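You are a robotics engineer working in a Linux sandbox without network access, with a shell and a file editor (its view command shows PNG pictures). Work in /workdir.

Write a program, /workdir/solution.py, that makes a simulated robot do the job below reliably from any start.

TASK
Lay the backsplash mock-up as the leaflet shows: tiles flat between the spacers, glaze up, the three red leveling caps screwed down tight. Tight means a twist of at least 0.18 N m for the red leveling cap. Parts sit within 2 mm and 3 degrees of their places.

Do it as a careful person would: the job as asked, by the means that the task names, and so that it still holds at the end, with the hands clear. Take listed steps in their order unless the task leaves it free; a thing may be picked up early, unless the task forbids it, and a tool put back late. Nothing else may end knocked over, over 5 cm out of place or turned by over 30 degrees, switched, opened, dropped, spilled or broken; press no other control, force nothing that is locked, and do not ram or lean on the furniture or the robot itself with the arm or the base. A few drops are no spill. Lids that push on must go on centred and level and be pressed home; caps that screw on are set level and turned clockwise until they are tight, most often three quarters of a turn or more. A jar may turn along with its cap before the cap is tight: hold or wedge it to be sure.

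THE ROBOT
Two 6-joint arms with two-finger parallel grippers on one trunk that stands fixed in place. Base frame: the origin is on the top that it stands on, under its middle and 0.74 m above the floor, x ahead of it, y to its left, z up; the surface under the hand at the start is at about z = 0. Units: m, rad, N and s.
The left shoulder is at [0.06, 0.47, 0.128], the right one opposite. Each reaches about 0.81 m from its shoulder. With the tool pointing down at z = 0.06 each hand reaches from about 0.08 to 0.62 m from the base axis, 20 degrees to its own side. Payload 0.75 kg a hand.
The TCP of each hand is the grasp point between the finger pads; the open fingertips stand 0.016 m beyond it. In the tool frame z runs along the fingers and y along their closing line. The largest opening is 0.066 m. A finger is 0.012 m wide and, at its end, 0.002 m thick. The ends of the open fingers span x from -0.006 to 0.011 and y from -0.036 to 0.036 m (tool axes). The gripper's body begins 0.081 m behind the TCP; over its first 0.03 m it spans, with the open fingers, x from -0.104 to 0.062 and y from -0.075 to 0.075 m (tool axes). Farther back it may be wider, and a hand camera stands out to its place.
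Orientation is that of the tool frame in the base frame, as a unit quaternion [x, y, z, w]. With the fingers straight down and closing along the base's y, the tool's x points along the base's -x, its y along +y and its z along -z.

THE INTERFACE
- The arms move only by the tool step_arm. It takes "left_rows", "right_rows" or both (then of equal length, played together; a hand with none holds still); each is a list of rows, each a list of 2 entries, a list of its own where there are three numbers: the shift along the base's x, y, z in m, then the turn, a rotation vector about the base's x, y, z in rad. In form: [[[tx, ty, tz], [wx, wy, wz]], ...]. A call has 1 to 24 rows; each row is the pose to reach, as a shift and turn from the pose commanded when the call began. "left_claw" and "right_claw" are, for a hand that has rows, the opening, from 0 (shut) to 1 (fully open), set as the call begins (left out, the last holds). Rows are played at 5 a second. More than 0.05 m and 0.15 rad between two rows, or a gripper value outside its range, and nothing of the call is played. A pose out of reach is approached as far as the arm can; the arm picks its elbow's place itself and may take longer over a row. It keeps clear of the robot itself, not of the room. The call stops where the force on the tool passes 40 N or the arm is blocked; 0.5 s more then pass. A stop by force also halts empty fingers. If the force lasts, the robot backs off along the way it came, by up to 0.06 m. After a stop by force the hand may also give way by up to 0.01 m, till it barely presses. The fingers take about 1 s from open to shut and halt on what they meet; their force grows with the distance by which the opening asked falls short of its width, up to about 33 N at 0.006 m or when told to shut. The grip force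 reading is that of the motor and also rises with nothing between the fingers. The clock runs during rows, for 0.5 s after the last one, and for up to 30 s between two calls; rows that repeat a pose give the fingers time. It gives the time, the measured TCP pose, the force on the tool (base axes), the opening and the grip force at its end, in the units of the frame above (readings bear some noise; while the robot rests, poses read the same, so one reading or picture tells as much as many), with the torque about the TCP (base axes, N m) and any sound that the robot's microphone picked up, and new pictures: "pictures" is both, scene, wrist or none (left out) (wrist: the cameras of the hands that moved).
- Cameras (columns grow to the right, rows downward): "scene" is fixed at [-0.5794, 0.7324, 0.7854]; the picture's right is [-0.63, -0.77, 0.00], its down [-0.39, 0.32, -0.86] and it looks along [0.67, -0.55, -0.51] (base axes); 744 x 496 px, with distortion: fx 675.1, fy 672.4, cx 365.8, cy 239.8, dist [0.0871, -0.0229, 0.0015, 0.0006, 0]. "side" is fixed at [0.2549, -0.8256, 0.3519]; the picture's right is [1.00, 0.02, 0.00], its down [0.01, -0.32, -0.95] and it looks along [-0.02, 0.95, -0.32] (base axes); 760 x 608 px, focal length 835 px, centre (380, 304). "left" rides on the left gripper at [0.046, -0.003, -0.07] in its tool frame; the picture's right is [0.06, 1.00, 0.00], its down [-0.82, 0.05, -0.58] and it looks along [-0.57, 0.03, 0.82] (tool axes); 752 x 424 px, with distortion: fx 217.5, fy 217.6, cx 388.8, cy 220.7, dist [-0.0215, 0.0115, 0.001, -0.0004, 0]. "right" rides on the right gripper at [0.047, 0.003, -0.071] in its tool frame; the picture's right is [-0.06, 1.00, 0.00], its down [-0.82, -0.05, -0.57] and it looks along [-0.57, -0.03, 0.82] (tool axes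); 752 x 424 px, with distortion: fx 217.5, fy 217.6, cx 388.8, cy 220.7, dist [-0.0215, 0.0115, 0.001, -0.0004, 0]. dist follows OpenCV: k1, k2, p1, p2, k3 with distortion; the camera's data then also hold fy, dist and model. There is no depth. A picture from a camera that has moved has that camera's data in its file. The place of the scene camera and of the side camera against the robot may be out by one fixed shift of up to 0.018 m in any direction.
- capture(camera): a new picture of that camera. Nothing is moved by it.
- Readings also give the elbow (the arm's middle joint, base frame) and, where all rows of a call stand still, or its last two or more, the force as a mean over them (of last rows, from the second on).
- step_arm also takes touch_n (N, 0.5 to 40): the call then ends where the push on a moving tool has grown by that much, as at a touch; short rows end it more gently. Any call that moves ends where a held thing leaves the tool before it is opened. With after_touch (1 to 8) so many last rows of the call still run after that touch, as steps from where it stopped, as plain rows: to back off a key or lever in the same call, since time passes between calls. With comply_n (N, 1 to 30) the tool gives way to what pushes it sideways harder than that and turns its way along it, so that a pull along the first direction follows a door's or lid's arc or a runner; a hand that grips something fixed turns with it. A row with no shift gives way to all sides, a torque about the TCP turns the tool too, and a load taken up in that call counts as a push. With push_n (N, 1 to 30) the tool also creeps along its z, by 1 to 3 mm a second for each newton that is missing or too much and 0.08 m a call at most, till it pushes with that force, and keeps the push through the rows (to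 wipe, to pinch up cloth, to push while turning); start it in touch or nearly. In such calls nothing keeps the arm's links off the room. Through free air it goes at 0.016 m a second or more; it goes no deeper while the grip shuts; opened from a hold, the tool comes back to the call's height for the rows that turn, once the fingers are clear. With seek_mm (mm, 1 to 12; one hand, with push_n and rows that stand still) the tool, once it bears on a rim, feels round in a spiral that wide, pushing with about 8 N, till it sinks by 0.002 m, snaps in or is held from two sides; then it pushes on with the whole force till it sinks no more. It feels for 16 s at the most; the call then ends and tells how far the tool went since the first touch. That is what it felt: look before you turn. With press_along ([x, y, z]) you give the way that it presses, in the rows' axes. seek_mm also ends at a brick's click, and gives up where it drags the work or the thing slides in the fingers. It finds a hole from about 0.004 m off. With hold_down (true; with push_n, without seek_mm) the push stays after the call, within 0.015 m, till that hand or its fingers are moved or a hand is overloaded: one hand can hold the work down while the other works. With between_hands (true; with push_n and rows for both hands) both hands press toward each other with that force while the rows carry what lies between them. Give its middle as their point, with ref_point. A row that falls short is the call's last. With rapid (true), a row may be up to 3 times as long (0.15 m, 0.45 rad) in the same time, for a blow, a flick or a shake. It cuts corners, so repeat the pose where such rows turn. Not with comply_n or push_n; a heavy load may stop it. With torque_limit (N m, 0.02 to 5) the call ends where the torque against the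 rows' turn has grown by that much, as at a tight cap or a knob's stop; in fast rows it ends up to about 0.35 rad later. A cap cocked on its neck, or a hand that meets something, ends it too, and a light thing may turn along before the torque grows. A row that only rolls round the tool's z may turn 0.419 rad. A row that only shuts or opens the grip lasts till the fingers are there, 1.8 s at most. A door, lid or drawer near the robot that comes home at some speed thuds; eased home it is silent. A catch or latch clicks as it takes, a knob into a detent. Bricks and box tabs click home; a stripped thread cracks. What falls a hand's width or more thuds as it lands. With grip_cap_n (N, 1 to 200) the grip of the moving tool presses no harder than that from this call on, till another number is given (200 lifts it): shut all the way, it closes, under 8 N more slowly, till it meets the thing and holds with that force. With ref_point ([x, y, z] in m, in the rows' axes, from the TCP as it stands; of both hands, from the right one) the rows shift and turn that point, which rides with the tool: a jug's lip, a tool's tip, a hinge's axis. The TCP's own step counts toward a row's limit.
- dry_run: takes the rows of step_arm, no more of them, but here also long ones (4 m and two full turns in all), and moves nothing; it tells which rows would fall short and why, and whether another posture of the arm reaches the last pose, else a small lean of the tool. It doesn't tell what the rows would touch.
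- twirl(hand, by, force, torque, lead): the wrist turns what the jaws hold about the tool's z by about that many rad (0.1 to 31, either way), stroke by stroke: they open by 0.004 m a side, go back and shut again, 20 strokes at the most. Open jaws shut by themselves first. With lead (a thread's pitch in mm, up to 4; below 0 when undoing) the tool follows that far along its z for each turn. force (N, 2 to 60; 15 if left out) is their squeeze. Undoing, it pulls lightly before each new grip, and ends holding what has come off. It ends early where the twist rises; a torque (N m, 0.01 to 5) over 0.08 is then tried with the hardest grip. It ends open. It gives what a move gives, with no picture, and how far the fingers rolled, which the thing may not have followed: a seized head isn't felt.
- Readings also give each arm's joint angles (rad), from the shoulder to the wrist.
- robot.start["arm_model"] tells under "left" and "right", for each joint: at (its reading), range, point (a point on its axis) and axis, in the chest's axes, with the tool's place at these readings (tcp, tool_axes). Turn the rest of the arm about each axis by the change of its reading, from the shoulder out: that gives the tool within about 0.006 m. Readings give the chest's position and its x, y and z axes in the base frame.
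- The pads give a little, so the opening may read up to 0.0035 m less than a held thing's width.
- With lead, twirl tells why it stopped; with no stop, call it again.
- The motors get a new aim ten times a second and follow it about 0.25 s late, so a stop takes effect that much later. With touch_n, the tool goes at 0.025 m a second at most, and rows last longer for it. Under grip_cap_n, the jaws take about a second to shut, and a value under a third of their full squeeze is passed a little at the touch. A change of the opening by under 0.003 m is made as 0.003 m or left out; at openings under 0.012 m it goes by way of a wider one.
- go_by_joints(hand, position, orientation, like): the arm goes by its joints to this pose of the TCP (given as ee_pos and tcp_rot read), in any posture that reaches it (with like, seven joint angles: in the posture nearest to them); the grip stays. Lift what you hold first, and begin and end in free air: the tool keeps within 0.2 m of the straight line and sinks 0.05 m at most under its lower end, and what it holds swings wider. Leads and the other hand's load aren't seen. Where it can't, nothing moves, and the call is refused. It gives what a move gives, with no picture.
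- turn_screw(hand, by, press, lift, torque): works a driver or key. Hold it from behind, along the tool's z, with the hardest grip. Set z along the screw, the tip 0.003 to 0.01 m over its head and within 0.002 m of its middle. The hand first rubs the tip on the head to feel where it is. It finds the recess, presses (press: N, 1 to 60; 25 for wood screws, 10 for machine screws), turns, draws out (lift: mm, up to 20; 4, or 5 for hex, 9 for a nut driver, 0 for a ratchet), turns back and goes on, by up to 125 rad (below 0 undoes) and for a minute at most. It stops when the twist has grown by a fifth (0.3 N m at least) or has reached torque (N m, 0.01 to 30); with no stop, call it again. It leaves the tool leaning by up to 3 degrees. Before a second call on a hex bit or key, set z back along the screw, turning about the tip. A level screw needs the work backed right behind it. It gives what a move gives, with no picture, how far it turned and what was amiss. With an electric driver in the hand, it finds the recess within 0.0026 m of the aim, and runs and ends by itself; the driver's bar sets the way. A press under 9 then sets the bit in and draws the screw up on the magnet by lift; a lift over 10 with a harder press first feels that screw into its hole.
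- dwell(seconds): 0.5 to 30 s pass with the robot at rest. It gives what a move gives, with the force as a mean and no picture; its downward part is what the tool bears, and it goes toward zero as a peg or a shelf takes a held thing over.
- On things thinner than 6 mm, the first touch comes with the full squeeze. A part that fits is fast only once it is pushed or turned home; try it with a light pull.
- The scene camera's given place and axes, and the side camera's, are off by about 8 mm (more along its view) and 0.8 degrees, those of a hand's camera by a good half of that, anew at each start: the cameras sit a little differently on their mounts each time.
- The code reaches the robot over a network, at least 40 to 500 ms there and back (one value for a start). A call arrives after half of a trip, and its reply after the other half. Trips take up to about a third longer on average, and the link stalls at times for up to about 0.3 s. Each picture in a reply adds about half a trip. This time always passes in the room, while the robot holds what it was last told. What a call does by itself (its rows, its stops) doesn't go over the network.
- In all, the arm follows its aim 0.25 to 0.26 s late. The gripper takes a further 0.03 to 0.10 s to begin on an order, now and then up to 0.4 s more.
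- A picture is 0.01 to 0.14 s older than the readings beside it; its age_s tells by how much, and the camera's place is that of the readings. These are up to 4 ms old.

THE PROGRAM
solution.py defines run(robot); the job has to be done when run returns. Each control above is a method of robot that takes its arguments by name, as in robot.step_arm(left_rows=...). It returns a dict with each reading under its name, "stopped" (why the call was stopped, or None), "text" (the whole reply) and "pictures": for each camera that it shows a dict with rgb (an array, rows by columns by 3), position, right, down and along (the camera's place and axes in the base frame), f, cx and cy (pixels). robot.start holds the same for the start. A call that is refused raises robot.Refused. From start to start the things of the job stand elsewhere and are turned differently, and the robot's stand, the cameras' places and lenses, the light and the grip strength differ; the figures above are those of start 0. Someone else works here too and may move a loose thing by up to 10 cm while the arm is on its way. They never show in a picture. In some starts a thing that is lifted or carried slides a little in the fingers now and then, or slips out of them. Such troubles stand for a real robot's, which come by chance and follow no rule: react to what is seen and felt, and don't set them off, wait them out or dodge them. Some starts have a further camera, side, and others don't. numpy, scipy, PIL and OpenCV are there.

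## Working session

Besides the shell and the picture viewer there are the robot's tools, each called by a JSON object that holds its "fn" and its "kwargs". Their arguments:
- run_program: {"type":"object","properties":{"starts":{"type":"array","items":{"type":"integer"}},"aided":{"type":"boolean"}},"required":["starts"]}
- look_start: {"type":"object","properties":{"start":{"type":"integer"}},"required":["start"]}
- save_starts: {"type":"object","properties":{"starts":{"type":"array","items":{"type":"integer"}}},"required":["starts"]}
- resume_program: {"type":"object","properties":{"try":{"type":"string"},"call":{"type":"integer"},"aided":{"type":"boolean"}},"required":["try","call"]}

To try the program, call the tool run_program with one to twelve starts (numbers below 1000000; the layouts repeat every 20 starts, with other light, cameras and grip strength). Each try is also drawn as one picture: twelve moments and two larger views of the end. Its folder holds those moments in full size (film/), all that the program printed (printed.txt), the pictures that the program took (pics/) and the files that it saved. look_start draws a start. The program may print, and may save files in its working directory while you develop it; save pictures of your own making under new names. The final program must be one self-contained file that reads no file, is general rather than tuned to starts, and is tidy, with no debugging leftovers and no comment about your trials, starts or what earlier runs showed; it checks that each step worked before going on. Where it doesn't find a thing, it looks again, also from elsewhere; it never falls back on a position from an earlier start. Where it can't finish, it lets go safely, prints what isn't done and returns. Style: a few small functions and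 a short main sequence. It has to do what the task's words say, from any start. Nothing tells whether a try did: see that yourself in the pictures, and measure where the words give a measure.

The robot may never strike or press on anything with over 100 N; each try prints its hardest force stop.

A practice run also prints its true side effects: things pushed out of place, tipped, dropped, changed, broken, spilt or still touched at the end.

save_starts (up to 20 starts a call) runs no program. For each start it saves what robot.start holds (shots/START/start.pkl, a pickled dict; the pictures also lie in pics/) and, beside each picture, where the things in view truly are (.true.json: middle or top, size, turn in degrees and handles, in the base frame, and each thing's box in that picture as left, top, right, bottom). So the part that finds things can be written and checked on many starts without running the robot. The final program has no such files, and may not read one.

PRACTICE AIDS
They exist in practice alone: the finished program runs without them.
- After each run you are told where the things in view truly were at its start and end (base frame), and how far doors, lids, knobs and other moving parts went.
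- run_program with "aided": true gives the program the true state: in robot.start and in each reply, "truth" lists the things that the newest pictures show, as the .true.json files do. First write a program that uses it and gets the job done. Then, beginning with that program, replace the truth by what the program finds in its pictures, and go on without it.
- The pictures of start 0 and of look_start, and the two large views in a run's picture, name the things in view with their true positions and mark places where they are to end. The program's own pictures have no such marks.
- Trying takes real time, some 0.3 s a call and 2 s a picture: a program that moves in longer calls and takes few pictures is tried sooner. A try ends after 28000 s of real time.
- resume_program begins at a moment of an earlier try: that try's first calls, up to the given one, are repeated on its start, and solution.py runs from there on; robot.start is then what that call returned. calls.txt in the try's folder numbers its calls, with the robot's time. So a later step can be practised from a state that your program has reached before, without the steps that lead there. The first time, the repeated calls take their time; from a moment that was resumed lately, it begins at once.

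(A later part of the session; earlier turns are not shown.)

```bash
cd /workdir && cat dev/p3.py
```

```text
# ---------------------------------------------------------------- choosing grips and places

Load = namedtuple("Load", "kind hold origin")
CARRY_Z = 88


def grip_on(kind):
    """The tool's pose in a part's frame. Long tiles are held off their middle, clear of the straps."""
    along, depth = (0, 16) if kind is CAP else (3.7, 7) if kind is HALF else (-22, 7)
    return flat(along, 0, TIP - depth) @ DOWN


def turns_of(kind):
    """The turns that leave a part looking the same."""
    count = 12 if kind is CAP else 4 if kind is HALF else 2
    return [flat(yaw=2 * np.pi * i / count) for i in range(count)]


def top_points(kind, frame, step=4):
    points = grid(*(np.linspace(-size / 2, size / 2, size // step + 1) for size in (kind.length, kind.width)), [0])
    return moved(frame, points[norm(points, axis=1) < 14] if kind is CAP else points)


def obstacles(board, laid, others=()):
    """Points on the tops of the straps, of the board's rim, of the laid parts and of other things, in the base frame."""
    straps = [(x + dx, y, STRAP_TOP) for x, y in STRAPS for dx in (-4.5, 0, 4.5)]
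    outline = np.vstack([np.linspace(start, end, 60) for start, end, _, _ in sides(OUTLINE, 0, 0)])
    parts = [(kind, board @ frame) for kind, frame in laid] + list(others)
    return np.vstack([moved(board, straps), moved(board, outline)] + [top_points(kind, frame) for kind, frame in parts])


def clearance(tool, opening, points):
    """How far the fingers stay from those of the points that are above their tips."""
    x, y, z = moved(inv(tool), points).T
    up = TIP - z
    beside = np.maximum(-1 - 0.38 * up - x, x - 8.5 - 0.2 * up)
    outside = abs(y) - opening / 2 - 2.5 - 0.45 * up
    return np.min(np.maximum(beside, outside)[up > -0.5], initial=99)


def awkwardness(hand, tool, opening=FULL_OPENING, points=np.zeros((0, 3))):
    """A cost for a tool pose; from 100 on the hand cannot use it."""
    stretch, roll = hand.stretch(above(tool, 25)), abs(hand.roll(tool))
    room = clearance(tool, opening, points)
    housing = moved(tool, [(-104, 75, -90), (-104, -75, -90)])[:, 0].max()
    return (100 * (stretch > FULL_STRETCH) + 100 * (roll > 160 * DEG) + 100 * (room < 1)
            + max(0, stretch - 500) / 5 + roll + 3 * np.clip(8 - room, 0, 8) + np.clip(housing - 470, 0, 80) / 3)


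def best_turn(hand, kind, frame, opening=FULL_OPENING, points=np.zeros((0, 3))):
    """The turn of a part that suits the hand best, and its cost."""
    costs = [awkwardness(hand, frame @ turn @ grip_on(kind), opening, points) for turn in turns_of(kind)]
    return turns_of(kind)[int(np.argmin(costs))], min(costs)


def grasp(hand, kind, frame, points):
    """A part's pose, turned to suit the hand, and the tool's pose in it; None where the fingers have no room."""
    for shallower in (0, 3.5):
        turn, cost = best_turn(hand, kind, above(frame, shallower), FULL_OPENING, points)
        if cost < 100:
            return frame @ turn, above(grip_on(kind), shallower)
    return None


def resting_height(kind, spot, laid):
    """The height at which a part lies level and steady at a spot of the field, or None."""
    points = moved(spot, grid(*(np.arange(-size / 2 - 3, size / 2 + 3.1, 1.5) for size in (kind.length, kind.width)), [0]))
    supports = [(box, RIM) for box in SPACERS + TRIM] + [((x, y, 10, 7), 99) for x, y in STRAPS]
    supports += [((*frame[:2, 3], other.length / 2, other.width / 2), frame[2, 3]) for other, frame in laid]
    heights = np.max([height * (abs(points[:, :2] - box[:2]) <= box[2:]).all(1) for box, height in supports], 0)
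    local = moved(inv(spot), points)[:, :2]
    under = (abs(local) < (kind.length / 2 - 3, kind.width / 2 - 3)).all(1)
    if kind is CAP:
        under = norm(local, axis=1) < 16
    bearing = local[under & (heights == heights.max())].astype(np.float32)
    steady = len(bearing) > 2 and cv2.pointPolygonTest(cv2.convexHull(bearing), (0, 0), True) > 8
    return heights.max() if steady and heights.max() <= WHITE.height else None


def relay_spot(hands, kind, laid):
    """A place on the board, in its frame, where one hand can leave a part for the other."""
    points = [obstacles(hand.board, laid) for hand in hands]
    spots = [flat(x, y, 10 + kind.height, yaw) for x, y, yaw in grid(range(-96, 97, 8), range(-64, 65, 8), (0, np.pi / 2))]
    spots.sort(key=lambda spot: max(hand.stretch(hand.board @ spot @ DOWN) for hand in hands))
    for spot in spots[:500]:
        height = resting_height(kind, spot, laid)
        if height is not None:
            spot[2, 3] = height + kind.height
            if all(best_turn(hand, kind, hand.board @ spot, FULL_OPENING + 6, tops)[1] < 100 for hand, tops in zip(hands, points)):
                return spot
    raise Trouble(f"there is no place to pass the {kind.name} from hand to hand")


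# ---------------------------------------------------------------- finding things

def has_colour(view, kind, frame):
    """Whether the face of a part at this pose has the part's colour."""
    points = 0.8 * top_points(kind, np.eye(4))
    colours, free = view.sample(view.project(frame, points[None]))
    if free.mean() < 0.5:
        return False
    red, green, blue = colours[free > 0].T
    if kind is CAP:
        return np.mean(red > 1.4 * green) > 0.5
    if kind is not WHITE:
        return np.mean(green > 1.15 * red) > 0.3
    around = view.rgb[view.free > 0]
    wood = np.percentile((around[:, 0] + 10) / (around[:, 2] + 10), 75)
    return (np.mean(green > 1.15 * red) < 0.15 and np.median((red + 10) / (blue + 10)) < 0.87 * wood
            and np.percentile(blue, 75) > np.median(around[:, 2]) + 10)


def parts_in(view, kind, around, z, known):
    """The parts of a kind that a picture shows at about a height, apart from those in line with known ones."""
    eye, found = view.camera[:3, 3], []
    for guess in (search_caps(view, around, z + kind.height) if kind is CAP else search_tiles(view, kind, around, z + kind.height))[:8]:
        sights = [frame[:3, 3] - eye for frame in known + found]
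        if all(norm(np.cross(guess[:3, 3] - eye, sight)) > 16 * norm(sight) for sight in sights):
            result = fit_part([view], kind, guess, spread(1.5, 3, 4, 6))
            if result.share > 0.8 and result.hits > 30 and has_colour(view, kind, result.frame):
                found.append(result.frame)
    return distinct(found)


def find_board(hand, laid):
    """Look for the board from above it, from one place after another."""
    hand.rise(140)
    side = np.sign(hand.shoulder[1])
    for x, y, z, yaw in ((260, 20, 230, 0), (310, 50, 220, 0), (200, 0, 240, 0), (300, 90, 230, -1.3)):
        hand.travel(flat(x, side * y, z, side * yaw) @ DOWN, 48)
        if hand.mount is hand.nominal_mount and not hand.calibrate():
            continue
        view = hand.look()
        rough = search_board(view, (320, 0))
        fits = [fit_board(view, guess, laid, hand.carried(), spread(4, 3, 8, 12))
                for guess in (rough, rough @ flat(0, 2 * OUTLINE[1], 0, np.pi))]
        worse, best = sorted(fits, key=lambda result: result.hits)
        if best.share > 0.55 and best.hits > max(250, 1.08 * worse.hits):
            return hand.note_board(view, best.frame)
    raise Trouble("the board is not to be seen")


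def survey(hands, laid):
    for hand in hands[::-1]:
        make_way(hands, hand)
        find_board(hand, laid)


def find_parts(hands, kind, laid, board_first):
    """Look from one place after another for loose parts; yields the hand, the part's pose and the things near it."""
    home, away = hands if kind.length > HALF.length else hands[::-1]
    carrier = [(home, x, y) for x, y in ((280, 295), (350, 260), (210, 330), (300, 400))]
    board = [(home, 240, 150), (home, 270, 50), (away, 270, 50)]
    for hand, x, y in (board + carrier if board_first else carrier + board) + [(away, 240, 150), (away, 280, 280)]:
        make_way(hands, hand)
        around = (x + 50, y * np.sign(hand.shoulder[1]))
        hand.rise(140)
        hand.travel(flat(x, around[1], 230) @ DOWN, 48)
        view = hand.look()
        known = [hand.board @ frame for other, frame in laid if other.colour is kind.colour]
        for z in (BED_Z + 6, 5) if y < 200 else (14, BED_Z + 6):
            found = parts_in(view, kind, around, z, known)
            for frame in sorted(found, key=lambda frame: abs(frame[1, 3])):
                if y > 200 or abs(frame[1, 3]) < 220:
                    others = [(other, near) for other in (HALF, CAP) if kind in (HALF, CAP) and other is not kind
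                              for near in parts_in(view, other, around, z, [])]
                    yield hand, frame, others + [(kind, near) for near in found if near is not frame]


def make_way(hands, worker):
    for hand in hands:
        if hand is not worker and abs(hand.pose[1, 3]) < 280:
            hand.park()


def holds(hand):
    return hand.load and ((20 < hand.opening < 31) if hand.load.kind is CAP else (44 < hand.opening < 51))


def check_hold(hand, view):
    """Measure how the part sits in the fingers; it may have slid or swung between them."""
    kind, hold, origin = hand.load
    if not holds(hand):
        raise Trouble(f"the {kind.name} is not in the fingers")
    near, far = (fit_part([view], kind, hand.pose @ hold, doubt, True, True) for doubt in (
        np.array([2 * DEG, 3 * DEG, 1.5 * DEG, 2, 0.7, 1.5]), np.array([2 * DEG, 8 * DEG, 1.5 * DEG, 5, 0.7, 3])))
    best = far if far.hits > 1.25 * near.hits else near
    if best.share < 0.4:
        raise Trouble(f"the {kind.name} has slipped in the fingers")
    hand.load = Load(kind, inv(hand.pose) @ best.frame, origin)
    say('hold', six(inv(hand.load.hold @ grip_on(kind))), hand.opening, 'FAR' * (best is far))


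def check_board(hand, view, laid, others):
    """Measure the board's pose again; tells whether it still is about where it was."""
    for doubt in (spread(1.5, 1.5, 4, 4), spread(2, 3, 10, 5)):
        result = fit_board(view, hand.board, laid, others, doubt)
        if result.share > 0.5 and result.hits > 80:
            hand.note_board(view, result.frame)
            return True
    return False


# ---------------------------------------------------------------- handling parts

def pick(hand, kind, frame, grip):
    """Take a part off its place and lift it."""
    say('pick', hand.side, kind.name, grip[2, 3] - grip_on(kind)[2, 3])
    for height, doubt in ((70, spread(2, 2, 6, 4)), (22, spread(1.5, 1.5, 2, 2))):
        hand.reach(frame @ above(grip, height), 2 if height < 50 else 4)
        if kind is CAP and height > 50:
            hand.renew_aim()
        result = fit_part([hand.look()], kind, frame, doubt)
        if result.share < 0.7:
            raise Trouble(f"the {kind.name} is not where it was seen")
        frame = result.frame
    hand.settle(frame @ above(grip, 10), 2)
    hand.settle(frame @ grip)
    miss = gap(frame @ grip, hand.pose)
    say('miss', miss[:3])
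    if miss[2] < -3 or norm(miss[:2]) > 5:
        raise Trouble(f"the fingers do not get down beside the {kind.name}")
    hold = inv(hand.pose) @ frame
    hold[1, 3] = 0
    hand.load = Load(kind, hold, frame)
    hand.jaws(0)
    hand.rise(hand.pose[2, 3] + 14)
    check_hold(hand, hand.look())
    hand.rise(CARRY_Z + kind.height + grip[2, 3])


def tool_for(hand, place):
    """The tool pose that puts the held part at a place given in the board's frame."""
    return hand.board @ place @ inv(hand.load.hold)


def held_place(hand):
    """Where the held part is, in the board's frame."""
    return inv(hand.board) @ hand.pose @ hand.load.hold


def hover(hand, place, low, laid):
    """Bring the held part over a place and down till its bottom is so low over the bed, looking twice."""
    for bottom in (CARRY_Z - BED_Z, low):
        raised = above(place, bottom + hand.load.kind.height - place[2, 3])
        hand.reach(tool_for(hand, raised), 2 if bottom == low else 4, 30)
        view = hand.look()
        check_hold(hand, view)
        if not check_board(hand, view, laid, hand.carried()):
            raise Trouble("the board is not where it was")


def lower(hand, place, within=1.0, tries=6):
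    """Bring the held part to a place, which has to be free."""
    miss = hand.settle(tool_for(hand, place), within, tries)
    say('lower', miss, six(held_place(hand)))
    if miss > 4:
        raise Trouble(f"the {hand.load.kind.name} does not get down to its place")


def release(hand):
    hand.jaws(min(FULL_OPENING, hand.opening + 8))
    hand.load = None
    hand.rise(hand.pose[2, 3] + 38)
    hand.jaws(FULL_OPENING)


def pass_on(hands, giver, laid):
    """Leave the held part on the board and take it up with the other hand."""
    kind, taker = giver.load.kind, hands[giver is hands[0]]
    spot = relay_spot(hands, kind, laid)
    say('relay', six(spot))
    place = spot @ best_turn(giver, kind, giver.board @ spot, FULL_OPENING, obstacles(giver.board, laid))[0]
    hover(giver, place, spot[2, 3] - kind.height + 12, laid)
    lower(giver, above(place, 2), 1.3)
    release(giver)
    giver.park()
    turn = best_turn(taker, kind, taker.board @ spot, FULL_OPENING, obstacles(taker.board, laid))[0]
    taker.reach(above(taker.board @ spot @ turn @ grip_on(kind), 75), 4)
    check_board(taker, taker.look(), laid, [(kind, taker.board @ spot)])
    pick(taker, kind, taker.board @ spot @ turn, grip_on(kind))
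    return taker


def look_at_slot(hand, kind, slot, laid):
    """A picture of a part at its slot, with the camera's pose in the slot's frame."""
    view = hand.look()
    if not check_board(hand, view, laid, [(kind, hand.board @ slot)]):
        raise Trouble("the board is not where it was")
    view.camera = inv(hand.board @ slot) @ view.camera
    truth_on_board(view, kind.name[-4:], slot)
    return view


def misfit(kind, views):
    """A part's pose in the frame of its slot, or None if it is not there."""
    doubt = spread(1, 1, 1, 4) if kind is CAP else spread(4, 1.5, 2.5, 2)
    best = best_of(fit_part(views, kind, flat(z=up), doubt, lenient=True) for up in (0, 4))
    if kind is not CAP:
        seated = fit_part(views, kind, flat(), spread(0.05, 0.5, 0.5, 0.15), lenient=True)
        say('free', six(best.frame), '%.2f' % best.share, 'tight', six(seated.frame), '%.2f' % seated.share)
        if seated.hits > 0.88 * best.hits and abs(seated.frame[:2, 3]).max() < 1.4:
            best = seated
    say('misfit', six(best.frame), '%.2f' % best.share)
    return best.frame if best.share > 0.55 else None


# ---------------------------------------------------------------- laying tiles

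def landing(kind, slot):
    """Where a tile is let go: off its slot to the open sides, so that it can be pushed home against the spacers."""
    x, y = slot[:2, 3]
    off = (3 * np.sign(x), 3 * np.sign(y)) if kind is WHITE else (7 * np.sign(x), -2.5) if kind is HALF else (0, 0)
    return flat(*off, RIM + (2 if y > 0 else 3.5)) @ slot


def thread_between_straps(hand, place, laid):
    """The accent tile barely fits between its straps: lower it askew beside one, straighten it and slide it in."""
    askew = flat(5, -2.1, 0, 6 * DEG) @ place
    hover(hand, askew, STRAP_TOP + 7, laid)
    lower(hand, above(askew, STRAP_TOP + 4), 0.9)
    lower(hand, above(askew, 26), 1.5, 2)
    for straighter in (flat(4.5, -0.7, 26, 2 * DEG), flat(4.5, 0.4, 26, -0.6 * DEG)):
        hand.nudge(gap(tool_for(hand, straighter @ place), hand.pose))
        say('thread', six(held_place(hand)))
    for attempt in range(3):
        slide = np.r_[hand.board[:3, :3] @ ((0.3, 0, 18) - held_place(hand)[:3, 3] * (1, 0, 1)), 0, 0, 0]
        hand.nudge(slide, pace=4)
        say('slid', six(held_place(hand)))
        if held_place(hand)[0, 3] < 2.3 or attempt == 2:
            return
        hand.nudge(np.r_[0.7 * hand.board[:3, 1], 0, 0, -0.4 * DEG] - slide)
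        say('back', six(held_place(hand)))


def set_tile(hand, slot, laid):
    """Leave the held tile on the spacers of its slot."""
    kind = hand.load.kind
    place = landing(kind, slot)
    turn = best_turn(hand, kind, hand.board @ slot, 56, obstacles(hand.board, []))[0]
    if kind is ACCENT:
        thread_between_straps(hand, slot @ turn, laid)
    else:
        hover(hand, place @ turn, STRAP_TOP + 6 if slot[1, 3] <= 0 else 20, laid)
        lower(hand, above(place @ turn, 8), 1.5)
        lower(hand, place @ turn)
    release(hand)


def push_in(hand, edge, outward, overhang, turn):
    """Sweep the shut fingertips in over a point of a slot's edge, just above the laid tiles."""
    half = 3 + 3.5 * abs(turn[:3, 0] @ outward)
    start, middle, end = (hand.leaned(hand.board @ flat(*(edge + outward * (half + out))) @ turn @ flat(*FINGERTIP) @ DOWN)
                          for out in (overhang + 4.5, overhang - 0.5, -3))
    hand.reach(above(start, 25), 4)
    hand.settle(above(start, 8), 2)
    hand.settle(start, 1.0)
    for station in (middle, end):
        say('push', moved(inv(hand.board), moved(hand.pose, FINGERTIP)) - edge, 'lean %.0f' % (tilt_of(start) / DEG))
        if gap(station, hand.pose)[2] < 4:
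            hand.nudge(gap(station, hand.pose), pace=2)
    say('pushed', moved(inv(hand.board), moved(hand.pose, FINGERTIP)) - edge)
    hand.nudge(gap(above(middle, 5), hand.pose))
    hand.rise(hand.pose[2, 3] + 22)


def push_home(hand, kind, slot, turn, error):
    """Push a tile that rests on its spacers into its slot, from each side on which it stands over or is raised."""
    off = error[:2, 3] + 25 * error[2, :2]
    skew = wrap(yaw_of(error), np.pi / 2) * (kind.length - kind.width)
    end = np.sign(skew * off[1]) * (abs(skew) > 1.5)
    off[1] += end * skew
    hand.jaws(0)
    for axis in (0, 1) if kind is WHITE and not end else (1, 0):
        if abs(off[axis]) > min(1.5, 0.9 * abs(off).max()):
            outward = np.eye(3)[axis] * np.sign(off[axis])
            middle = slot[:3, 3] + outward * (kind.length, kind.width, 0) / 2 + (0, 0, 2.6)
            points = [middle + (along, 0, 0) for along in ((30 * end, 24, -24) if axis else (0,))]
            point = max(points, key=lambda point: min(20, *norm(point[:2] - STRAPS, axis=1)))
            push_in(hand, point, outward, abs(error[axis, 3]) + axis * abs(skew), turn)


def look_at_tile(hand, kind, slot, turn, laid):
    """Two pictures of a tile at its slot: from across it, on the field's side if the wrist allows, and from along it."""
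    along = above(hand.board @ slot @ turn @ grip_on(kind), 45)
    across = min((above(hand.board @ slot @ turn @ flat(yaw=yaw) @ grip_on(HALF), 45) for yaw in (-np.pi / 2, np.pi / 2)),
                 key=lambda tool: (abs(hand.roll(tool)) > 150 * DEG, norm((tool @ hand.mount - hand.board)[:2, 3])))
    hand.jaws(FULL_OPENING)
    views = []
    for tool in (across, along):
        hand.rise(along[2, 3])
        hand.reach(tool, 8)
        views.append(look_at_slot(hand, kind, slot, laid))
    return views


def seat_tile(hand, kind, slot, laid):
    """Push a tile home till it is seen to lie flat in its slot; tells whether it was there."""
    turn = best_turn(hand, kind, hand.board @ slot, 56, obstacles(hand.board, []))[0]
    for _ in range(5):
        error = misfit(kind, look_at_tile(hand, kind, slot, turn, laid))
        if error is None:
            return False
        highest = error[2, 3] + abs(error[2, :2]) @ (kind.length / 2, kind.width / 2)
        if highest < 2.5 and abs(error[:2, 3]).max() < 1.6:
            return True
        push_home(hand, kind, slot, turn, error)
    raise Trouble(f"the {kind.name} does not settle between its spacers")


# ---------------------------------------------------------------- screwing caps on

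STROKE = 150 * DEG
LEAD = 3.0
THREAD_START = 9.0
TIGHT = 0.33


def tighten(hand):
    """Twist the cap on in small steps; tells the highest steady twist that it bore."""
    highest = 0
    for _ in range(24):
        hand.spin(np.clip((TIGHT + 0.04 - hand.twist) / 5, 0.015, 0.06), 0.04)
        highest = max(highest, hand.twist)
        say('twist %.2f' % hand.twist, hand.opening, 'roll %.1f' % (hand.roll(hand.pose) / DEG))
        if highest >= TIGHT:
            break
    return highest


def wound_back(hand, slot):
    """A cap's slot, turned so that the wrist has a whole stroke before it."""
    return slot @ flat(yaw=STROKE - hand.roll(hand.board @ slot @ grip_on(CAP)))


def set_cap(hand, slot, laid):
    """Set the held cap over its strap and start it on the thread."""
    place = wound_back(hand, slot)
    hover(hand, place, STRAP_TOP + 8, laid)
    lower(hand, above(place, STRAP_TOP + 3 - WHITE.height), 0.9)
    hand.nudge(gap(tool_for(hand, above(place, THREAD_START + 1)), hand.pose))
    hand.spin(2 * STROKE, 0.25, LEAD, torque_limit=0.22, push_n=3)
    say('started', six(inv(hand.board @ slot) @ hand.pose @ inv(grip_on(CAP))), 'twist %.2f' % hand.twist, hand.opening)
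    hand.load = None
    hand.jaws(FULL_OPENING)
    hand.spin(hand.roll(hand.pose) - STROKE, 0.4)


def screw_down(hand, kind, slot, laid):
    """Turn a cap down, stroke by stroke, till it is tight on the tiles; tells whether it was there."""
    place, twist, resists = wound_back(hand, slot), 0, False
    if norm(gap(hand.board @ place @ grip_on(CAP), hand.pose)[:3]) > 30:
        hand.reach(hand.board @ above(place, 60) @ grip_on(CAP), 3)
        hand.renew_aim()
    for _ in range(12):
        error = misfit(kind, [look_at_slot(hand, kind, slot, laid)])
        if error is None:
            return False
        height = error[2, 3]
        if twist >= TIGHT and height < 2.5:
            return True
        if hand.pose[2, 3] > BED_Z + slot[2, 3] + 25:
            hand.reach(hand.board @ above(place, height + 20) @ grip_on(CAP))
        hand.settle(hand.board @ above(place, height) @ grip_on(CAP))
        hand.jaws(0)
        if resists and height < 2.5:
            twist = tighten(hand)
        else:
            push = {"push_n": 3} if height > THREAD_START - 1 else {}
            resists = hand.spin(2 * STROKE, 0.25 if height > 4 else 0.12, LEAD, torque_limit=0.22, **push)
        say('turned', six(inv(hand.board @ slot) @ hand.pose @ inv(grip_on(CAP))), 'twist %.2f' % hand.twist, hand.opening)
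        hand.jaws(FULL_OPENING)
        if twist >= TIGHT:
            hand.rise(hand.pose[2, 3] + 40)
        else:
            hand.spin(hand.roll(hand.pose) - STROKE, 0.4)
    raise Trouble("the leveling cap does not get tight")


# ---------------------------------------------------------------- the job

STEPS = [[(WHITE, flat(x, 51, 10)) for x in (-51, 51)],
         [(ACCENT, flat(0, 0, 10))],
         [(HALF, flat(x, 0, 10)) for x in (-76.5, 76.5)],
         [(WHITE, flat(x, -51, 10)) for x in (-51, 51)],
         [(CAP, flat(x, y, 10 + CAP.height)) for x, y in STRAPS]]
ATTEMPTS = 4


def effort(hand, kind, slot):
    """How far a hand has to stretch to bring a part to a slot."""
    return hand.stretch(above(hand.board @ slot @ DOWN, 20))


def put_back(hand):
    """Return a held part to where it was taken, and get the hand clear."""
    if hand.load:
        hand.jaws(0)
    if holds(hand):
        origin = hand.load.origin @ inv(hand.load.hold)
        hand.rise(CARRY_Z + hand.load.kind.height + 10)
        hand.reach(above(origin, 70), 4, 30)
        hand.settle(above(origin, 10), 2)
        hand.settle(above(origin, 1), 1.5, 3)
    hand.load = None
    hand.jaws(min(FULL_OPENING, hand.opening + 8))
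    hand.rise(120)
    hand.jaws(FULL_OPENING)


def bring(hands, kind, slot, laid, board_first):
    """Fetch a part and leave it at its slot; tells the hand that is to finish the step."""
    best = min(hands, key=lambda hand: effort(hand, kind, slot))
    for hand, frame, others in find_parts(hands, kind, laid, board_first):
        off = inv(hand.board @ slot) @ frame
        if norm(off[:2, 3]) < 12 and (kind is CAP or abs(wrap(yaw_of(off), np.pi / 2 if kind is HALF else np.pi)) < 6 * DEG):
            return best
        choice = grasp(hand, kind, frame, obstacles(hand.board, laid, others))
        if choice:
            pick(hand, kind, *choice)
            if effort(hand, kind, slot) > max(EASY_STRETCH, effort(best, kind, slot) + 8):
                hand = pass_on(hands, hand, laid)
            (set_cap if kind is CAP else set_tile)(hand, slot, laid)
            return hand
    raise Trouble(f"no loose {kind.name} is to be seen within reach")


def install(hands, kind, slot, laid):
    """Fit a part at its slot. After a mishap, put down what is held, look round and take the step up again."""
    hand, reason = None, f"the {kind.name} does not stay at its place"
    for attempt in range(ATTEMPTS):
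        try:
            if attempt:
                for each in hands:
                    put_back(each)
                survey(hands, laid)
            hand = hand or bring(hands, kind, slot, laid, attempt > 0)
            make_way(hands, hand)
            if (screw_down if kind is CAP else seat_tile)(hand, kind, slot, laid):
                return laid.append((kind, slot))
            hand = None
        except (Trouble, hands[0].robot.Refused) as trouble:
            say("TROUBLE", trouble)
            reason = trouble
    raise Trouble(reason)


def run(robot):
    hands, laid = [Hand(robot, "left"), Hand(robot, "right")], []
    try:
        survey(hands, laid)
        for step in STEPS:
            source = hands[step[0][0].length <= HALF.length]
            for kind, slot in sorted(step, key=lambda item: -effort(source, *item)):
                say('=====', kind.name, slot[:2, 3], np.array([effort(hand, kind, slot) for hand in hands]))
                install(hands, kind, slot, laid)
    except (Trouble, robot.Refused) as trouble:
        print("Not done:", ", ".join(kind.name for kind, _ in sum(STEPS, [])[len(laid):]), "-", trouble)
    for hand in hands:
        with contextlib.suppress(Trouble, robot.Refused):
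            put_back(hand)
            hand.park()
```

```bash
cd /workdir && cat dev/dbg.py dev/res.py && cat dev/sum.py && cat dev/k.sh && cat dev/tplan2.py && ls dev && cat dev/lg.py
```

```text
# ======== dev logging (not part of the final file)
import pickle, os, time
np.set_printoptions(suppress=True, linewidth=200, precision=1, floatmode='fixed')
os.makedirs('dbg', exist_ok=True)
_N = [0]; _LOG = []; _T = [0]
_F = open('say.txt', 'w')
def say(*a): print('[%.0f]' % _T[0], *a, flush=True, file=_F)
def six(T): return np.r_[T[:3, 3], np.degrees(turn_of(T @ flat(yaw=-yaw_of(T))))[:2], np.degrees(yaw_of(T))]
_look, _update, _fb, _fp = Hand.look, Hand.update, fit_board, fit_part
def _u(self, state):
    _T[0] = state['t']; _update(self, state)
    if state.get('stopped'): say('STOP', self.side, state['stopped'])
    t = state.get('text', '')
    for w in ('thud', 'click', 'crack', 'sound', 'heard'):
        if w in t: say('SOUND', t[max(0, t.find(w) - 60):t.find(w) + 80].replace('\n', ' | ')); break
Hand.update = _u
_M = open('moves.txt', 'w'); _play = Hand.play; _MV = []
def _p(self, rows, opening=None, **o):
    b = self.reading; j = self.read('joint angles'); lag = self.lag.copy(); r = _play(self, rows, opening, **o); last = np.array(rows[-1], float); g = gap(self.reading, b)
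    k = np.array([1, 1, 1, 57.3, 57.3, 57.3])
    _MV.append(dict(call=self.robot.calls, side=self.side, rows=np.array(rows), o=o, before=b, after=self.reading, j0=j, j1=self.read('joint angles'), lag0=lag, lag1=self.lag.copy(), f=self.read('contact_force'), m=self.read('moment'), text=self.state['text'] if o else ''))
    print('[%.0f] c%d' % (_T[0], self.robot.calls), self.side[0], 'n%d' % len(rows), 'cmd', last * k, 'got', g * k, 'lag', np.round(self.lag / self.slack, 1), 'F', self.read('contact_force'), 'st%.0f' % self.stretch(self.reading), opening or '', o or '', r or '', file=_M, flush=True)
    return r
Hand.play = _p
class _Cap:
    def __init__(s, robot): s.r = robot; s.last = None; s.calls = 0
    def __getattr__(s, k):
        a = getattr(s.r, k)
        if not callable(a) or k == "Refused": return a
        def f(*x, **y):
            s.calls += 1; s.last = a(*x, **y); return s.last
        return f
def _l(self):
    v = _look(self); _N[0] += 1; v.n = _N[0]; r = self.robot.last; p = dict(self.state['pictures'][self.side])
    v.im = cv2.resize((v.rgb[:, :, ::-1] * (0.7 + 0.3 * v.free[..., None])).clip(0, 255).astype(np.uint8), None, fx=1.5, fy=1.5, interpolation=cv2.INTER_CUBIC)
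    cv2.imwrite('dbg/%03d.jpg' % v.n, v.im); p['rgb'] = cv2.imencode('.png', p['rgb'])[1]
    v.truth = self.state.get('truth')
    v.log = dict(n=v.n, side=self.side, pic=p, reading=self.reading, pose=self.pose, mount=self.mount, opening=self.opening, truth=v.truth, fits=[], call=self.robot.calls, t=_T[0]); _LOG.append(v.log)
    return v
Hand.look = _l
def _draw(v, T, e, col):
    for u in v.project(T, e[:, :3]):
        cv2.circle(v.im, tuple(np.round(((u + .5) * 1.5 - .5) * 16).astype(int)), 12, col, -1, cv2.LINE_AA, 4)
    cv2.imwrite('dbg/%03d.jpg' % v.n, v.im)
def fit_board(view, guess, laid, others, doubt):
    r = _fb(view, guess, laid, others, doubt); view.log['fits'].append(('board', view.camera, guess, [(k.name, f) for k, f in laid], [(k.name, f) for k, f in others], doubt, tuple(r)))
    _draw(view, r.frame, board_edges(moved(inv(r.frame), view.camera[:3, 3])), (0, 0, 255))
    say(' #%d c%d board' % (view.n, view.log['call']), six(r.frame), 'd', six(inv(guess) @ r.frame), 'h%d %.2f' % (r.hits, r.share)); return r
def fit_part(views, kind, guess, doubt, lifted=False, lenient=False):
    r = _fp(views, kind, guess, doubt, lifted, lenient)
    for view in views:
        view.log['fits'].append((kind.name, view.camera, guess, [v.n for v in views], doubt, lifted, tuple(r)))
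        if r.share > .5 or len(view.log['fits']) < 2: _draw(view, r.frame, part_edges(kind, view.eye(r.frame), lifted), (255, 0, 0) if kind is not CAP else (255, 255, 0))
    if r.share > .5 or len(view.log['fits']) < 2:
        say(' #%d c%d' % (view.n, view.log['call']), kind.name, six(r.frame), 'd', six(inv(guess) @ r.frame), 'h%d %.2f' % (r.hits, r.share))
    return r
def truth_on_board(view, only, slot):
    if not view.truth: return
    th = view.truth['things'] if isinstance(view.truth, dict) else view.truth
    b = [t for t in th if 'backer' in t['name']]
    if not b: return
    B = flat(*np.array(b[0]["centre"][:2]) * 1000, 30, b[0]['yaw'] * DEG) @ flat(0, 4.75)
    for t in th:
        if 'tile' in t['name'][-4:] or 'cap' in t['name']:
            p = moved(inv(B), np.array(t['centre']) * 1000)
            if norm(p[:2] - slot[:2, 3]) < 25 and only in t['name']: say('   true', p - slot[:3, 3] + (0, 0, 5 if 'tile' in only else 17), wrap((t['yaw'] - b[0]['yaw']) * DEG, np.pi / 2) / DEG // .1 / 10, t.get('tilt'))
_inst = install; _SNAP = {}
def install(hands, kind, slot, laid):
    r = hands[0].robot
    _SNAP[r.calls] = dict(laid=[(k.name, f) for k, f in laid], hands=[{k: v for k, v in h.__dict__.items() if k not in ('robot', 'state', 'load')} for h in hands])
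    pickle.dump(_SNAP, open('snap.pkl', 'wb')); say('SNAP', r.calls)
    return _inst(hands, kind, slot, laid)
_run = run
def run(robot):
    t0 = time.time()
    try: _run(_Cap(robot))
    finally:
        pickle.dump(_LOG, open('log.pkl', 'wb')); pickle.dump(_MV, open('moves.pkl', 'wb')); say('real', round(time.time() - t0), 'cpu', round(time.process_time()))

# ======== dev resume helper
def rebuild(robot, run_dir, call):
    log = [e for e in pickle.load(open('/workdir/runs/%s/log.pkl' % run_dir, 'rb')) if e['call'] <= call]
    n = int(run_dir.split('start')[1]) % 20
    now = robot.start
    robot.start = pickle.load(open('/workdir/shots/%d/start.pkl' % n, 'rb'))
    hands = [Hand(robot, 'left'), Hand(robot, 'right')]
    robot.calls = call
    for h in hands:
        mine = [e for e in log if e['side'] == h.side]; e = mine[-1]
        h.mount = e['mount']; h.update(now); h.aim = h.reading[:3, :3]
        h.lean = moved(flat(yaw=-h.bearing(e['reading'])), turn_of(e['pose'] @ inv(e['reading']))); h.drop = (e['reading'] - e['pose'])[2, 3]
        b = [f for e in mine for f in e['fits'] if f[0] == 'board' and f[-1][2] > .55][-1]
        h.board = levelled(b[-1][0]); h.board[2, 3] = BED_Z
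    return hands
import re,sys,glob,numpy as np
np.set_printoptions(suppress=True, linewidth=200, precision=1, floatmode='fixed')
num=lambda s:np.array([float(x) for x in s.split()])
for r in sorted(sum((glob.glob('/workdir/runs/%s*'%a) for a in sys.argv[1:]),[])):
    out=[];t=None;notes=[];tw=[];pz=[]
    for l in open(r+'/say.txt'):
        m=re.search(r'===== (.*?) \[(.*?)\]',l)
        if m: out.append(m.group(1).split()[-2][0].upper() if 'cap' not in l else 'C');t=None
        if ' relay ' in l: out[-1]+='r'
        m=re.search(r'   true \[(.*?)\]',l)
        if m: t=num(m.group(1))
        m=re.search(r'free \[(.*?)\] (\S+) tight \[(.*?)\] (\S+)',l)
        if m:
            f,fs,g,gs=num(m.group(1)),float(m.group(2)),num(m.group(3)),float(m.group(4)); out[-1]+='.'
            if t is not None:
                ratio=gs/fs
                if (t[2]<1 and (ratio<0.92 or abs(g[:2]).max()>1.1 or gs<0.7)) or (t[2]>=1 and ratio>0.78 and abs(g[:2]).max()<1.8) or (t[2]>=1 and (abs(f[:3]-t).max()>2.2 or fs<0.7)): notes.append('%s %s true %s free %s %.2f tight %s %.2f'%(l.split()[0],out[-1],t,f,fs,g[[0,1,5]],gs))
        if ' turned ' in l: out[-1]+='.'; last=float(re.search(r'twist (\S+)',l).group(1))
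        m=re.search(r'\] twist (\S+)',l)
        if m and 'roll' in l and float(m.group(1))>=.33: tw.append(m.group(1))
        m=re.search(r'\] push(ed)? \[(.*?)\]',l)
        if m: pz.append(num(m.group(2))[2])
        if 'TROUBLE' in l or 'SOUND' in l or 'FAR' in l or ('STOP' in l and 'torque grew' not in l): notes.append(out[-1]+' '+l.strip()[:130] if out else l.strip()[:130])
    print(r[14:],' '.join(out),'twist',*tw,'push z %.1f..%.1f'%(min(pz,default=0),max(pz,default=0)),l.strip())
    for n in notes: print('    ',n)
#!/bin/sh
# key lines of a run
grep -v ' #\| hold \|SNAP\|  truth\| miss ' /workdir/runs/$1/say.txt | sed 's/\([0-9]\.[0-9][0-9]\)[0-9]*/\1/g' | cut -c1-130
exec(open('/workdir/dev/lg.py').read())
import json
class Rb: pass
for s in range(20):
    r=Rb();r.start=pickle.load(open(f'/workdir/shots/{s}/start.pkl','rb'));r.start['text']=''
    hands=[Hand(r,'left'),Hand(r,'right')]
    tb=[t for t in json.load(open(f'/workdir/shots/{s}/pics/000_right.true.json'))['things'] if 'backer' in t['name']][0]
    for h in hands: h.board=flat(*np.array(tb['centre'][:2])*1000,30,tb['yaw']*DEG)@flat(0,4.75)
    o=f"{s:2d} {tb['centre'][0]*1000:.0f} {tb['centre'][1]*1000:3.0f} {tb['yaw']:4.0f}:"
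    for step in STEPS:
        src=hands[step[0][0].length<=48];oth=hands[step[0][0].length>48]
        for kind,slot in step:
            e=[h.stretch(above(h.board@slot@flat(0,0,9)@DOWN,10)) for h in (src,oth)]
            o+=' %3d'%e[0]+('/%3d'%e[1] if e[0]>560 else '    ')
    print(o)
ba.pkl
ba.py
band.py
base.py
cam.py
col.py
dbg.py
draws.py
e1.py
e2.py
e20.py
e21.py
e3.py
e4.py
e5.py
e6.py
e7.py
e8.py
fcal.py
fr.py
held.py
holds.py
k.sh
lg.py
mont.py
p1.py
p2.py
p3.py
p3_old.py
reach.py
refit.py
renew.py
res.py
slack.py
slot2.py
slotpic.py
slots.py
sum.py
tau.py
tplan.py
tplan2.py
tv.py
tv2.py
tv3.py
import sys,pickle,importlib.util,cv2,numpy as np
src=open('/workdir/dev/p1.py').read()+open('/workdir/dev/p2.py').read()+open('/workdir/dev/p3.py').read()
exec(compile(src,'sol','exec'))
sys.path.insert(0,'/workdir/dev')
from mont import mont
np.set_printoptions(suppress=True, linewidth=200, precision=1, floatmode='fixed')
def say(*a): pass
def six(T): return np.r_[T[:3, 3], np.degrees(turn_of(T @ flat(yaw=-yaw_of(T))))[:2], np.degrees(yaw_of(T))]
KINDS={k.name:k for k in (WHITE,ACCENT,HALF,CAP)}
def load(run): return {e['n']:e for e in pickle.load(open('/workdir/runs/%s/log.pkl'%run,'rb'))}
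def view_of(e):
    p=dict(e['pic']);p['rgb']=cv2.imdecode(p['rgb'],1);v=View(p,e['pose']@e['mount']);v.hide_fingers(e['mount'],e['opening']);v.raw=p['rgb'];return v
def zoom(v,centre,items=(),half=45,sc=7):
    c=v.pixels(moved(inv(v.camera),centre)).round().astype(int)
    im=cv2.copyMakeBorder(v.raw[:,:,::-1],200,200,200,200,0)[c[1]-half+200:c[1]+half+200,c[0]-half+200:c[0]+half+200]
    im=cv2.resize(im,None,fx=sc,fy=sc,interpolation=cv2.INTER_CUBIC)
    for pts,col in items:
        for u in v.pixels(moved(inv(v.camera),pts)):
            cv2.circle(im,tuple(np.round(((u-c+half+.5)*sc-.5)*16).astype(int)),20,col,-1,cv2.LINE_AA,4)
    return im
def circle(T,r,z,n=40):
    a=np.arange(n)*2*np.pi/n;return moved(T,np.c_[r*np.cos(a),r*np.sin(a),z+0*a])
def things(e):
    t=e['truth'];return t['things'] if isinstance(t,dict) else t
```

```bash
cd /workdir && sed -n 1,110p runs/021_start1/say.txt | cut -c1-170
```

```text
[10]  #1 c5 board [331.1  21.2  30.5   0.3  -0.4 -87.8] d [ 2.8 -1.1  0.5  0.4  0.3 -0.8] h575 0.81
[10]  #1 c5 board [321.4  20.8  30.4   0.4  -0.6  92.2] d [-2.7  1.3  0.4 -0.6 -0.4 -0.8] h347 0.49
[22]  #2 c10 board [335.8   4.5  28.6   0.4  -1.5 -95.0] d [-0.5 -0.2 -1.4  1.4  0.6  1.0] h601 0.84
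[22]  #2 c10 board [326.1   5.4  28.3   0.3  -1.7  85.0] d [ 0.4  0.5 -1.7 -1.6 -0.5  1.0] h375 0.52
[22] ===== white tile [51.0 51.0] [623.8 560.5]
[22] SNAP 10
[26]  #3 c12 white tile [436.4 355.9  29.0   0.4  -1.1  87.6] d [-2.0  5.3  5.0 -1.0 -0.5  2.6] h186 1.00
[26]  #3 c12 white tile [348.1 228.5  29.6  -0.4  -0.5  87.3] d [ 1.4  4.2  5.6 -0.5  0.3  2.3] h183 1.00
[26]  #3 c12 white tile [266.4 232.5  29.3  -0.3  -0.4  87.4] d [ 2.2  1.9  5.3 -0.4  0.2  2.4] h192 1.00
[26]  #3 c12 white tile [272.5 363.5  29.0   0.1  -0.2  87.4] d [-0.8  1.2  5.0 -0.2 -0.1  2.4] h192 1.00
[26] pick left white tile 0.0
[33]  #4 c15 white tile [349.9 232.0  27.7  -0.6   0.1 -93.1] d [-3.5  1.6 -2.0 -0.5 -0.2 -0.4] h192 1.00
[37]  #5 c18 white tile [349.0 232.0  27.8  -0.9   0.0 -93.2] d [ 0.0 -0.9  0.1  0.1 -0.4 -0.1] h190 0.99
[40] miss [ 0.2 -0.4 -0.2]
[45]  #6 c23 white tile [348.9 231.5  39.9  -0.7  -0.6 -93.4] d [-0.4  0.0  0.5  0.6  0.1 -0.1] h184 0.96
[45]  #6 c23 white tile [348.9 231.5  39.9  -0.7  -0.6 -93.4] d [-0.4  0.0  0.5  0.6  0.1 -0.1] h182 0.95
[45] hold [-0.0  0.0  0.4  0.6 -0.1 -0.1] 47.300000000000004 
[47] relay [ 16.0 -64.0  15.0   0.0   0.0   0.0]
[51]  #7 c26 white tile [268.8  -8.9 103.3   0.3  -0.6 -95.1] d [-0.0 -0.0  0.1 -0.1  0.3  0.1] h173 0.91
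[51]  #7 c26 white tile [268.8  -8.9 103.3   0.3  -0.6 -95.1] d [-0.0 -0.0  0.1 -0.1  0.3  0.1] h172 0.91
[51] hold [ 0.0  0.1  0.6  0.5 -0.4  0.0] 47.300000000000004 
[51]  #7 c26 board [332.1   4.6  30.1  -0.3  -0.2 -95.4] d [-1.8  1.3  0.1  0.2 -0.3 -0.3] h226 0.77
[55]  #8 c29 white tile [267.0  -3.5  53.7  -0.1   0.8 -95.8] d [ 0.1  0.1 -0.3 -0.5 -0.2 -0.3] h174 0.91
[55]  #8 c29 white tile [267.0  -3.5  53.6  -0.1   0.8 -95.8] d [ 0.1  0.1 -0.4 -0.6 -0.2 -0.3] h174 0.91
[55] hold [ 0.1 -0.2  0.2 -0.0 -0.2 -0.3] 47.300000000000004 
[55]  #8 c29 board [331.8   5.1  30.0  -0.1  -0.0 -95.6] d [ 0.1 -0.1 -0.0  0.0 -0.1 -0.2] h208 0.85
[58] lower 0.6919975114375357 [ 15.3 -63.9  15.9  -0.3  -0.1   0.1]
[75]  #9 c39 board [333.2  20.2  30.0   0.3  -0.1 -87.7] d [-0.1  3.4  0.0  0.1  0.3  0.0] h365 0.85
[75] pick right white tile 0.0
[77]  #10 c40 white tile [269.7   2.8  44.6  -1.3  -0.2 -87.2] d [-1.7  0.1 -0.4  0.2 -1.3  0.5] h187 0.98
[81]  #11 c43 white tile [269.8   3.7  44.2  -2.3   0.2 -87.4] d [-0.8  0.2 -0.4 -0.4 -1.0 -0.2] h168 0.88
[85] miss [ 0.6 -0.4  1.7]
[90]  #12 c49 white tile [270.1   2.5  56.3  -0.0   0.1 -86.9] d [1.6 0.3 0.6 0.2 2.4 0.5] h160 0.84
[90]  #12 c49 white tile [270.1   2.5  56.3  -0.0   0.1 -87.0] d [1.6 0.3 0.7 0.2 2.4 0.5] h158 0.83
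[90] hold [ 2.4 -0.0  3.3  0.3 -2.3  0.6] 47.300000000000004 
[102]  #13 c54 white tile [387.1 -35.0  97.5   0.4   1.0  92.4] d [ 0.0 -0.2  0.0  0.6 -0.7  0.0] h144 0.76
[102]  #13 c54 white tile [387.1 -35.0  97.4   0.5   0.7  92.4] d [ 0.0 -0.1 -0.0  0.3 -0.8 -0.0] h144 0.76
[102] hold [ 2.4  0.2  3.0  0.9 -1.6  0.6] 47.300000000000004 
[102]  #13 c54 board [327.3   8.0  28.8  -0.3  -0.2 -87.5] d [11.4 -6.1 -1.2  0.2 -0.3  0.2] h285 0.93
[105]  #14 c56 white tile [383.0 -43.6  61.1  -0.6  -0.8  92.2] d [-0.1 -0.0  0.1 -0.9  0.8 -0.2] h147 0.78
[105]  #14 c56 white tile [383.0 -43.6  61.1  -0.6  -0.8  92.2] d [-0.1 -0.0  0.1 -0.9  0.8 -0.2] h149 0.78
[105] hold [ 2.4  0.1  3.4 -0.1 -2.5  0.4] 47.300000000000004 
[105]  #14 c56 board [326.0   8.8  30.3   0.1   0.1 -87.5] d [-0.5 -1.0  0.3 -0.1  0.1  0.0] h246 0.88
[109] lower 1.2828184926760544 [ 54.1  52.8  24.3  -0.1  -0.4 179.8]
[111] lower 0.4766176659873656 [  54.0   53.4   16.9   -0.0    0.0 -179.7]
[122]  #15 c67 board [327.7   9.1  30.3  -0.0   0.6 -87.7] d [-0.3  1.6  0.3 -0.6 -0.0 -0.2] h211 0.87
[122]    true [2.1 0.1 3.0] 1.0 3
[128]  #16 c69 board [327.3   9.3  29.5   0.2  -0.3 -87.5] d [-0.2 -1.1 -0.5  0.3  0.2  0.2] h391 0.87
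[128]    true [2.1 0.1 3.0] 1.0 3
[128]  #16 c69 white tile [ 2.7  0.3  2.9  0.1 -2.9  0.8] d [ 2.7  0.3  2.9  0.1 -2.9  0.8] h334 0.89
[128]  #16 c69 white tile [ 2.7  0.3  2.9  0.1 -2.9  0.8] d [ 2.7  0.3 -1.1  0.1 -2.9  0.8] h333 0.89
[128]  #16 c69 white tile [ 2.1  0.9 -0.1  0.0 -0.0  1.2] d [ 2.1  0.9 -0.1  0.0 -0.0  1.2] h234 0.62
[128] free [ 2.7  0.3  2.9  0.1 -2.9  0.8] 0.89 tight [ 2.1  0.9 -0.1  0.0 -0.0  1.2] 0.62
[128] misfit [ 2.7  0.3  2.9  0.1 -2.9  0.8] 0.89
[139] push [13.4  0.2 -1.7] lean 0
[141] push [10.2  0.6 -1.3] lean 0
[142] pushed [ 9.8  1.3 -1.2]
[155]  #17 c85 board [328.4   9.0  30.5  -0.1   0.0 -87.7] d [ 0.2  1.4  0.5 -0.0 -0.1 -0.1] h197 0.86
[155]    true [2.1 1.1 3.0] 2.0 3
[160]  #18 c87 board [327.4   9.2  29.8   0.2  -0.1 -87.6] d [-0.1 -1.0 -0.2  0.1  0.2  0.1] h404 0.86
[160]    true [2.1 1.1 3.0] 2.0 3
[160]  #18 c87 white tile [ 2.5  0.5  2.9  0.5 -3.0  1.2] d [ 2.5  0.5  2.9  0.5 -3.0  1.2] h328 0.91
[160]  #18 c87 white tile [ 2.5  0.5  2.9  0.5 -3.0  1.1] d [ 2.5  0.5 -1.1  0.5 -3.0  1.1] h329 0.91
[160]  #18 c87 white tile [ 1.9  1.0 -0.0  0.0 -0.0  1.2] d [ 1.9  1.0 -0.0  0.0 -0.0  1.2] h211 0.58
[160] free [ 2.5  0.5  2.9  0.5 -3.0  1.1] 0.91 tight [ 1.9  1.0 -0.0  0.0 -0.0  1.2] 0.58
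[160] misfit [ 2.5  0.5  2.9  0.5 -3.0  1.1] 0.91
[170] push [13.3 -0.7  0.1] lean 0
[172] push [ 9.2 -0.8  0.1] lean 0
[173] pushed [ 8.9 -0.6 -0.1]
[186]  #19 c102 board [328.4   8.9  30.2  -0.2   0.0 -87.6] d [ 0.1  1.1  0.2 -0.1 -0.2  0.0] h191 0.84
[186]    true [2.1 1.1 3.0] 2.0 3
[191]  #20 c104 board [327.3   9.3  29.8   0.3  -0.1 -87.6] d [-0.2 -1.2 -0.2  0.1  0.3  0.0] h430 0.88
[191]    true [2.1 1.1 3.0] 2.0 3
[191]  #20 c104 white tile [ 2.5  0.5  2.9  0.4 -2.9  1.2] d [ 2.5  0.5  2.9  0.4 -2.9  1.2] h325 0.90
[191]  #20 c104 white tile [ 2.5  0.5  2.9  0.4 -2.9  1.2] d [ 2.5  0.5 -1.1  0.4 -2.9  1.2] h325 0.90
[191]  #20 c104 white tile [ 1.9  1.1 -0.0  0.0 -0.0  1.2] d [ 1.9  1.1 -0.0  0.0 -0.0  1.2] h221 0.61
[191] free [ 2.5  0.5  2.9  0.4 -2.9  1.2] 0.90 tight [ 1.9  1.1 -0.0  0.0 -0.0  1.2] 0.61
[191] misfit [ 2.5  0.5  2.9  0.4 -2.9  1.2] 0.90
[198] push [13.9 -0.6  0.2] lean 0
[200] push [10.2 -1.5 -1.6] lean 0
[202] pushed [ 9.0 -0.1 -0.5]
[214]  #21 c117 board [328.4   8.7  30.2  -0.4   0.0 -87.5] d [ 0.4  1.3  0.2 -0.1 -0.4  0.1] h194 0.86
[214]    true [2.1 1.1 3.0] 2.0 3
[219]  #22 c119 board [327.0   9.7  30.1   0.4   0.1 -87.6] d [-0.6 -1.4  0.1 -0.1  0.4 -0.0] h416 0.85
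[219]    true [2.1 1.1 3.0] 2.0 3
[219]  #22 c119 white tile [ 2.5  0.5  3.0  0.3 -2.9  1.2] d [ 2.5  0.5  3.0  0.3 -2.9  1.2] h314 0.87
[219]  #22 c119 white tile [ 2.6  0.5  3.0  0.3 -2.8  1.2] d [ 2.6  0.5 -1.0  0.3 -2.8  1.2] h314 0.87
[219]  #22 c119 white tile [ 1.9  1.0  0.1  0.0 -0.0  1.3] d [ 1.9  1.0  0.1  0.0 -0.0  1.3] h220 0.61
[219] free [ 2.6  0.5  3.0  0.3 -2.8  1.2] 0.87 tight [ 1.9  1.0  0.1  0.0 -0.0  1.3] 0.61
[219] misfit [ 2.6  0.5  3.0  0.3 -2.8  1.2] 0.87
[229] push [13.1 -1.1 -2.0] lean 0
[231] push [ 9.0  0.1 -0.3] lean 0
[232] pushed [ 9.0  0.2 -0.2]
[245]  #23 c134 board [328.4   8.7  30.1  -0.3  -0.0 -87.5] d [ 0.6  1.3  0.1  0.0 -0.3  0.1] h192 0.85
[245]    true [3.1 0.2 3.0] 1.0 3
[250]  #24 c136 board [327.1   9.6  29.9   0.3   0.1 -87.5] d [-0.7 -1.3 -0.1 -0.1  0.3 -0.0] h414 0.85
[250]    true [3.1 0.2 3.0] 1.0 3
[250]  #24 c136 white tile [ 2.5  0.6  2.8  0.4 -2.9  1.1] d [ 2.5  0.6  2.8  0.4 -2.9  1.1] h309 0.85
[250]  #24 c136 white tile [ 2.5  0.6  2.8  0.4 -3.0  1.1] d [ 2.5  0.6 -1.2  0.4 -3.0  1.1] h309 0.85
[250]  #24 c136 white tile [ 1.9  1.1 -0.0  0.0 -0.0  1.3] d [ 1.9  1.1 -0.0  0.0 -0.0  1.3] h225 0.62
[250] free [ 2.5  0.6  2.8  0.4 -2.9  1.1] 0.85 tight [ 1.9  1.1 -0.0  0.0 -0.0  1.3] 0.62
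[250] misfit [ 2.5  0.6  2.8  0.4 -2.9  1.1] 0.85
[260] push [13.1  0.9 -0.4] lean 0
[262] push [ 9.5  0.7 -1.1] lean 0
[264] pushed [ 9.6  0.7 -1.1]
[266] TROUBLE the white tile does not settle between its spacers
[281]  #25 c154 board [329.2  18.0  30.3  -0.4   0.3 -87.8] d [ 2.1  1.1  0.3 -0.3 -0.4 -0.8] h611 0.85
[281]  #25 c154 board [319.5  17.6  30.2  -0.4   0.1  92.2] d [-2.0 -0.9  0.2  0.1  0.4 -0.8] h377 0.52
[288]  #26 c157 board [330.0   5.3  29.5   0.4   0.3 -94.9] d [-1.5  1.9 -0.5 -0.3  0.4  1.1] h631 0.85
[288]  #26 c157 board [320.2   6.1  29.5   0.4   0.1  85.1] d [ 1.3 -1.5 -0.5  0.2 -0.4  1.1] h392 0.53
```

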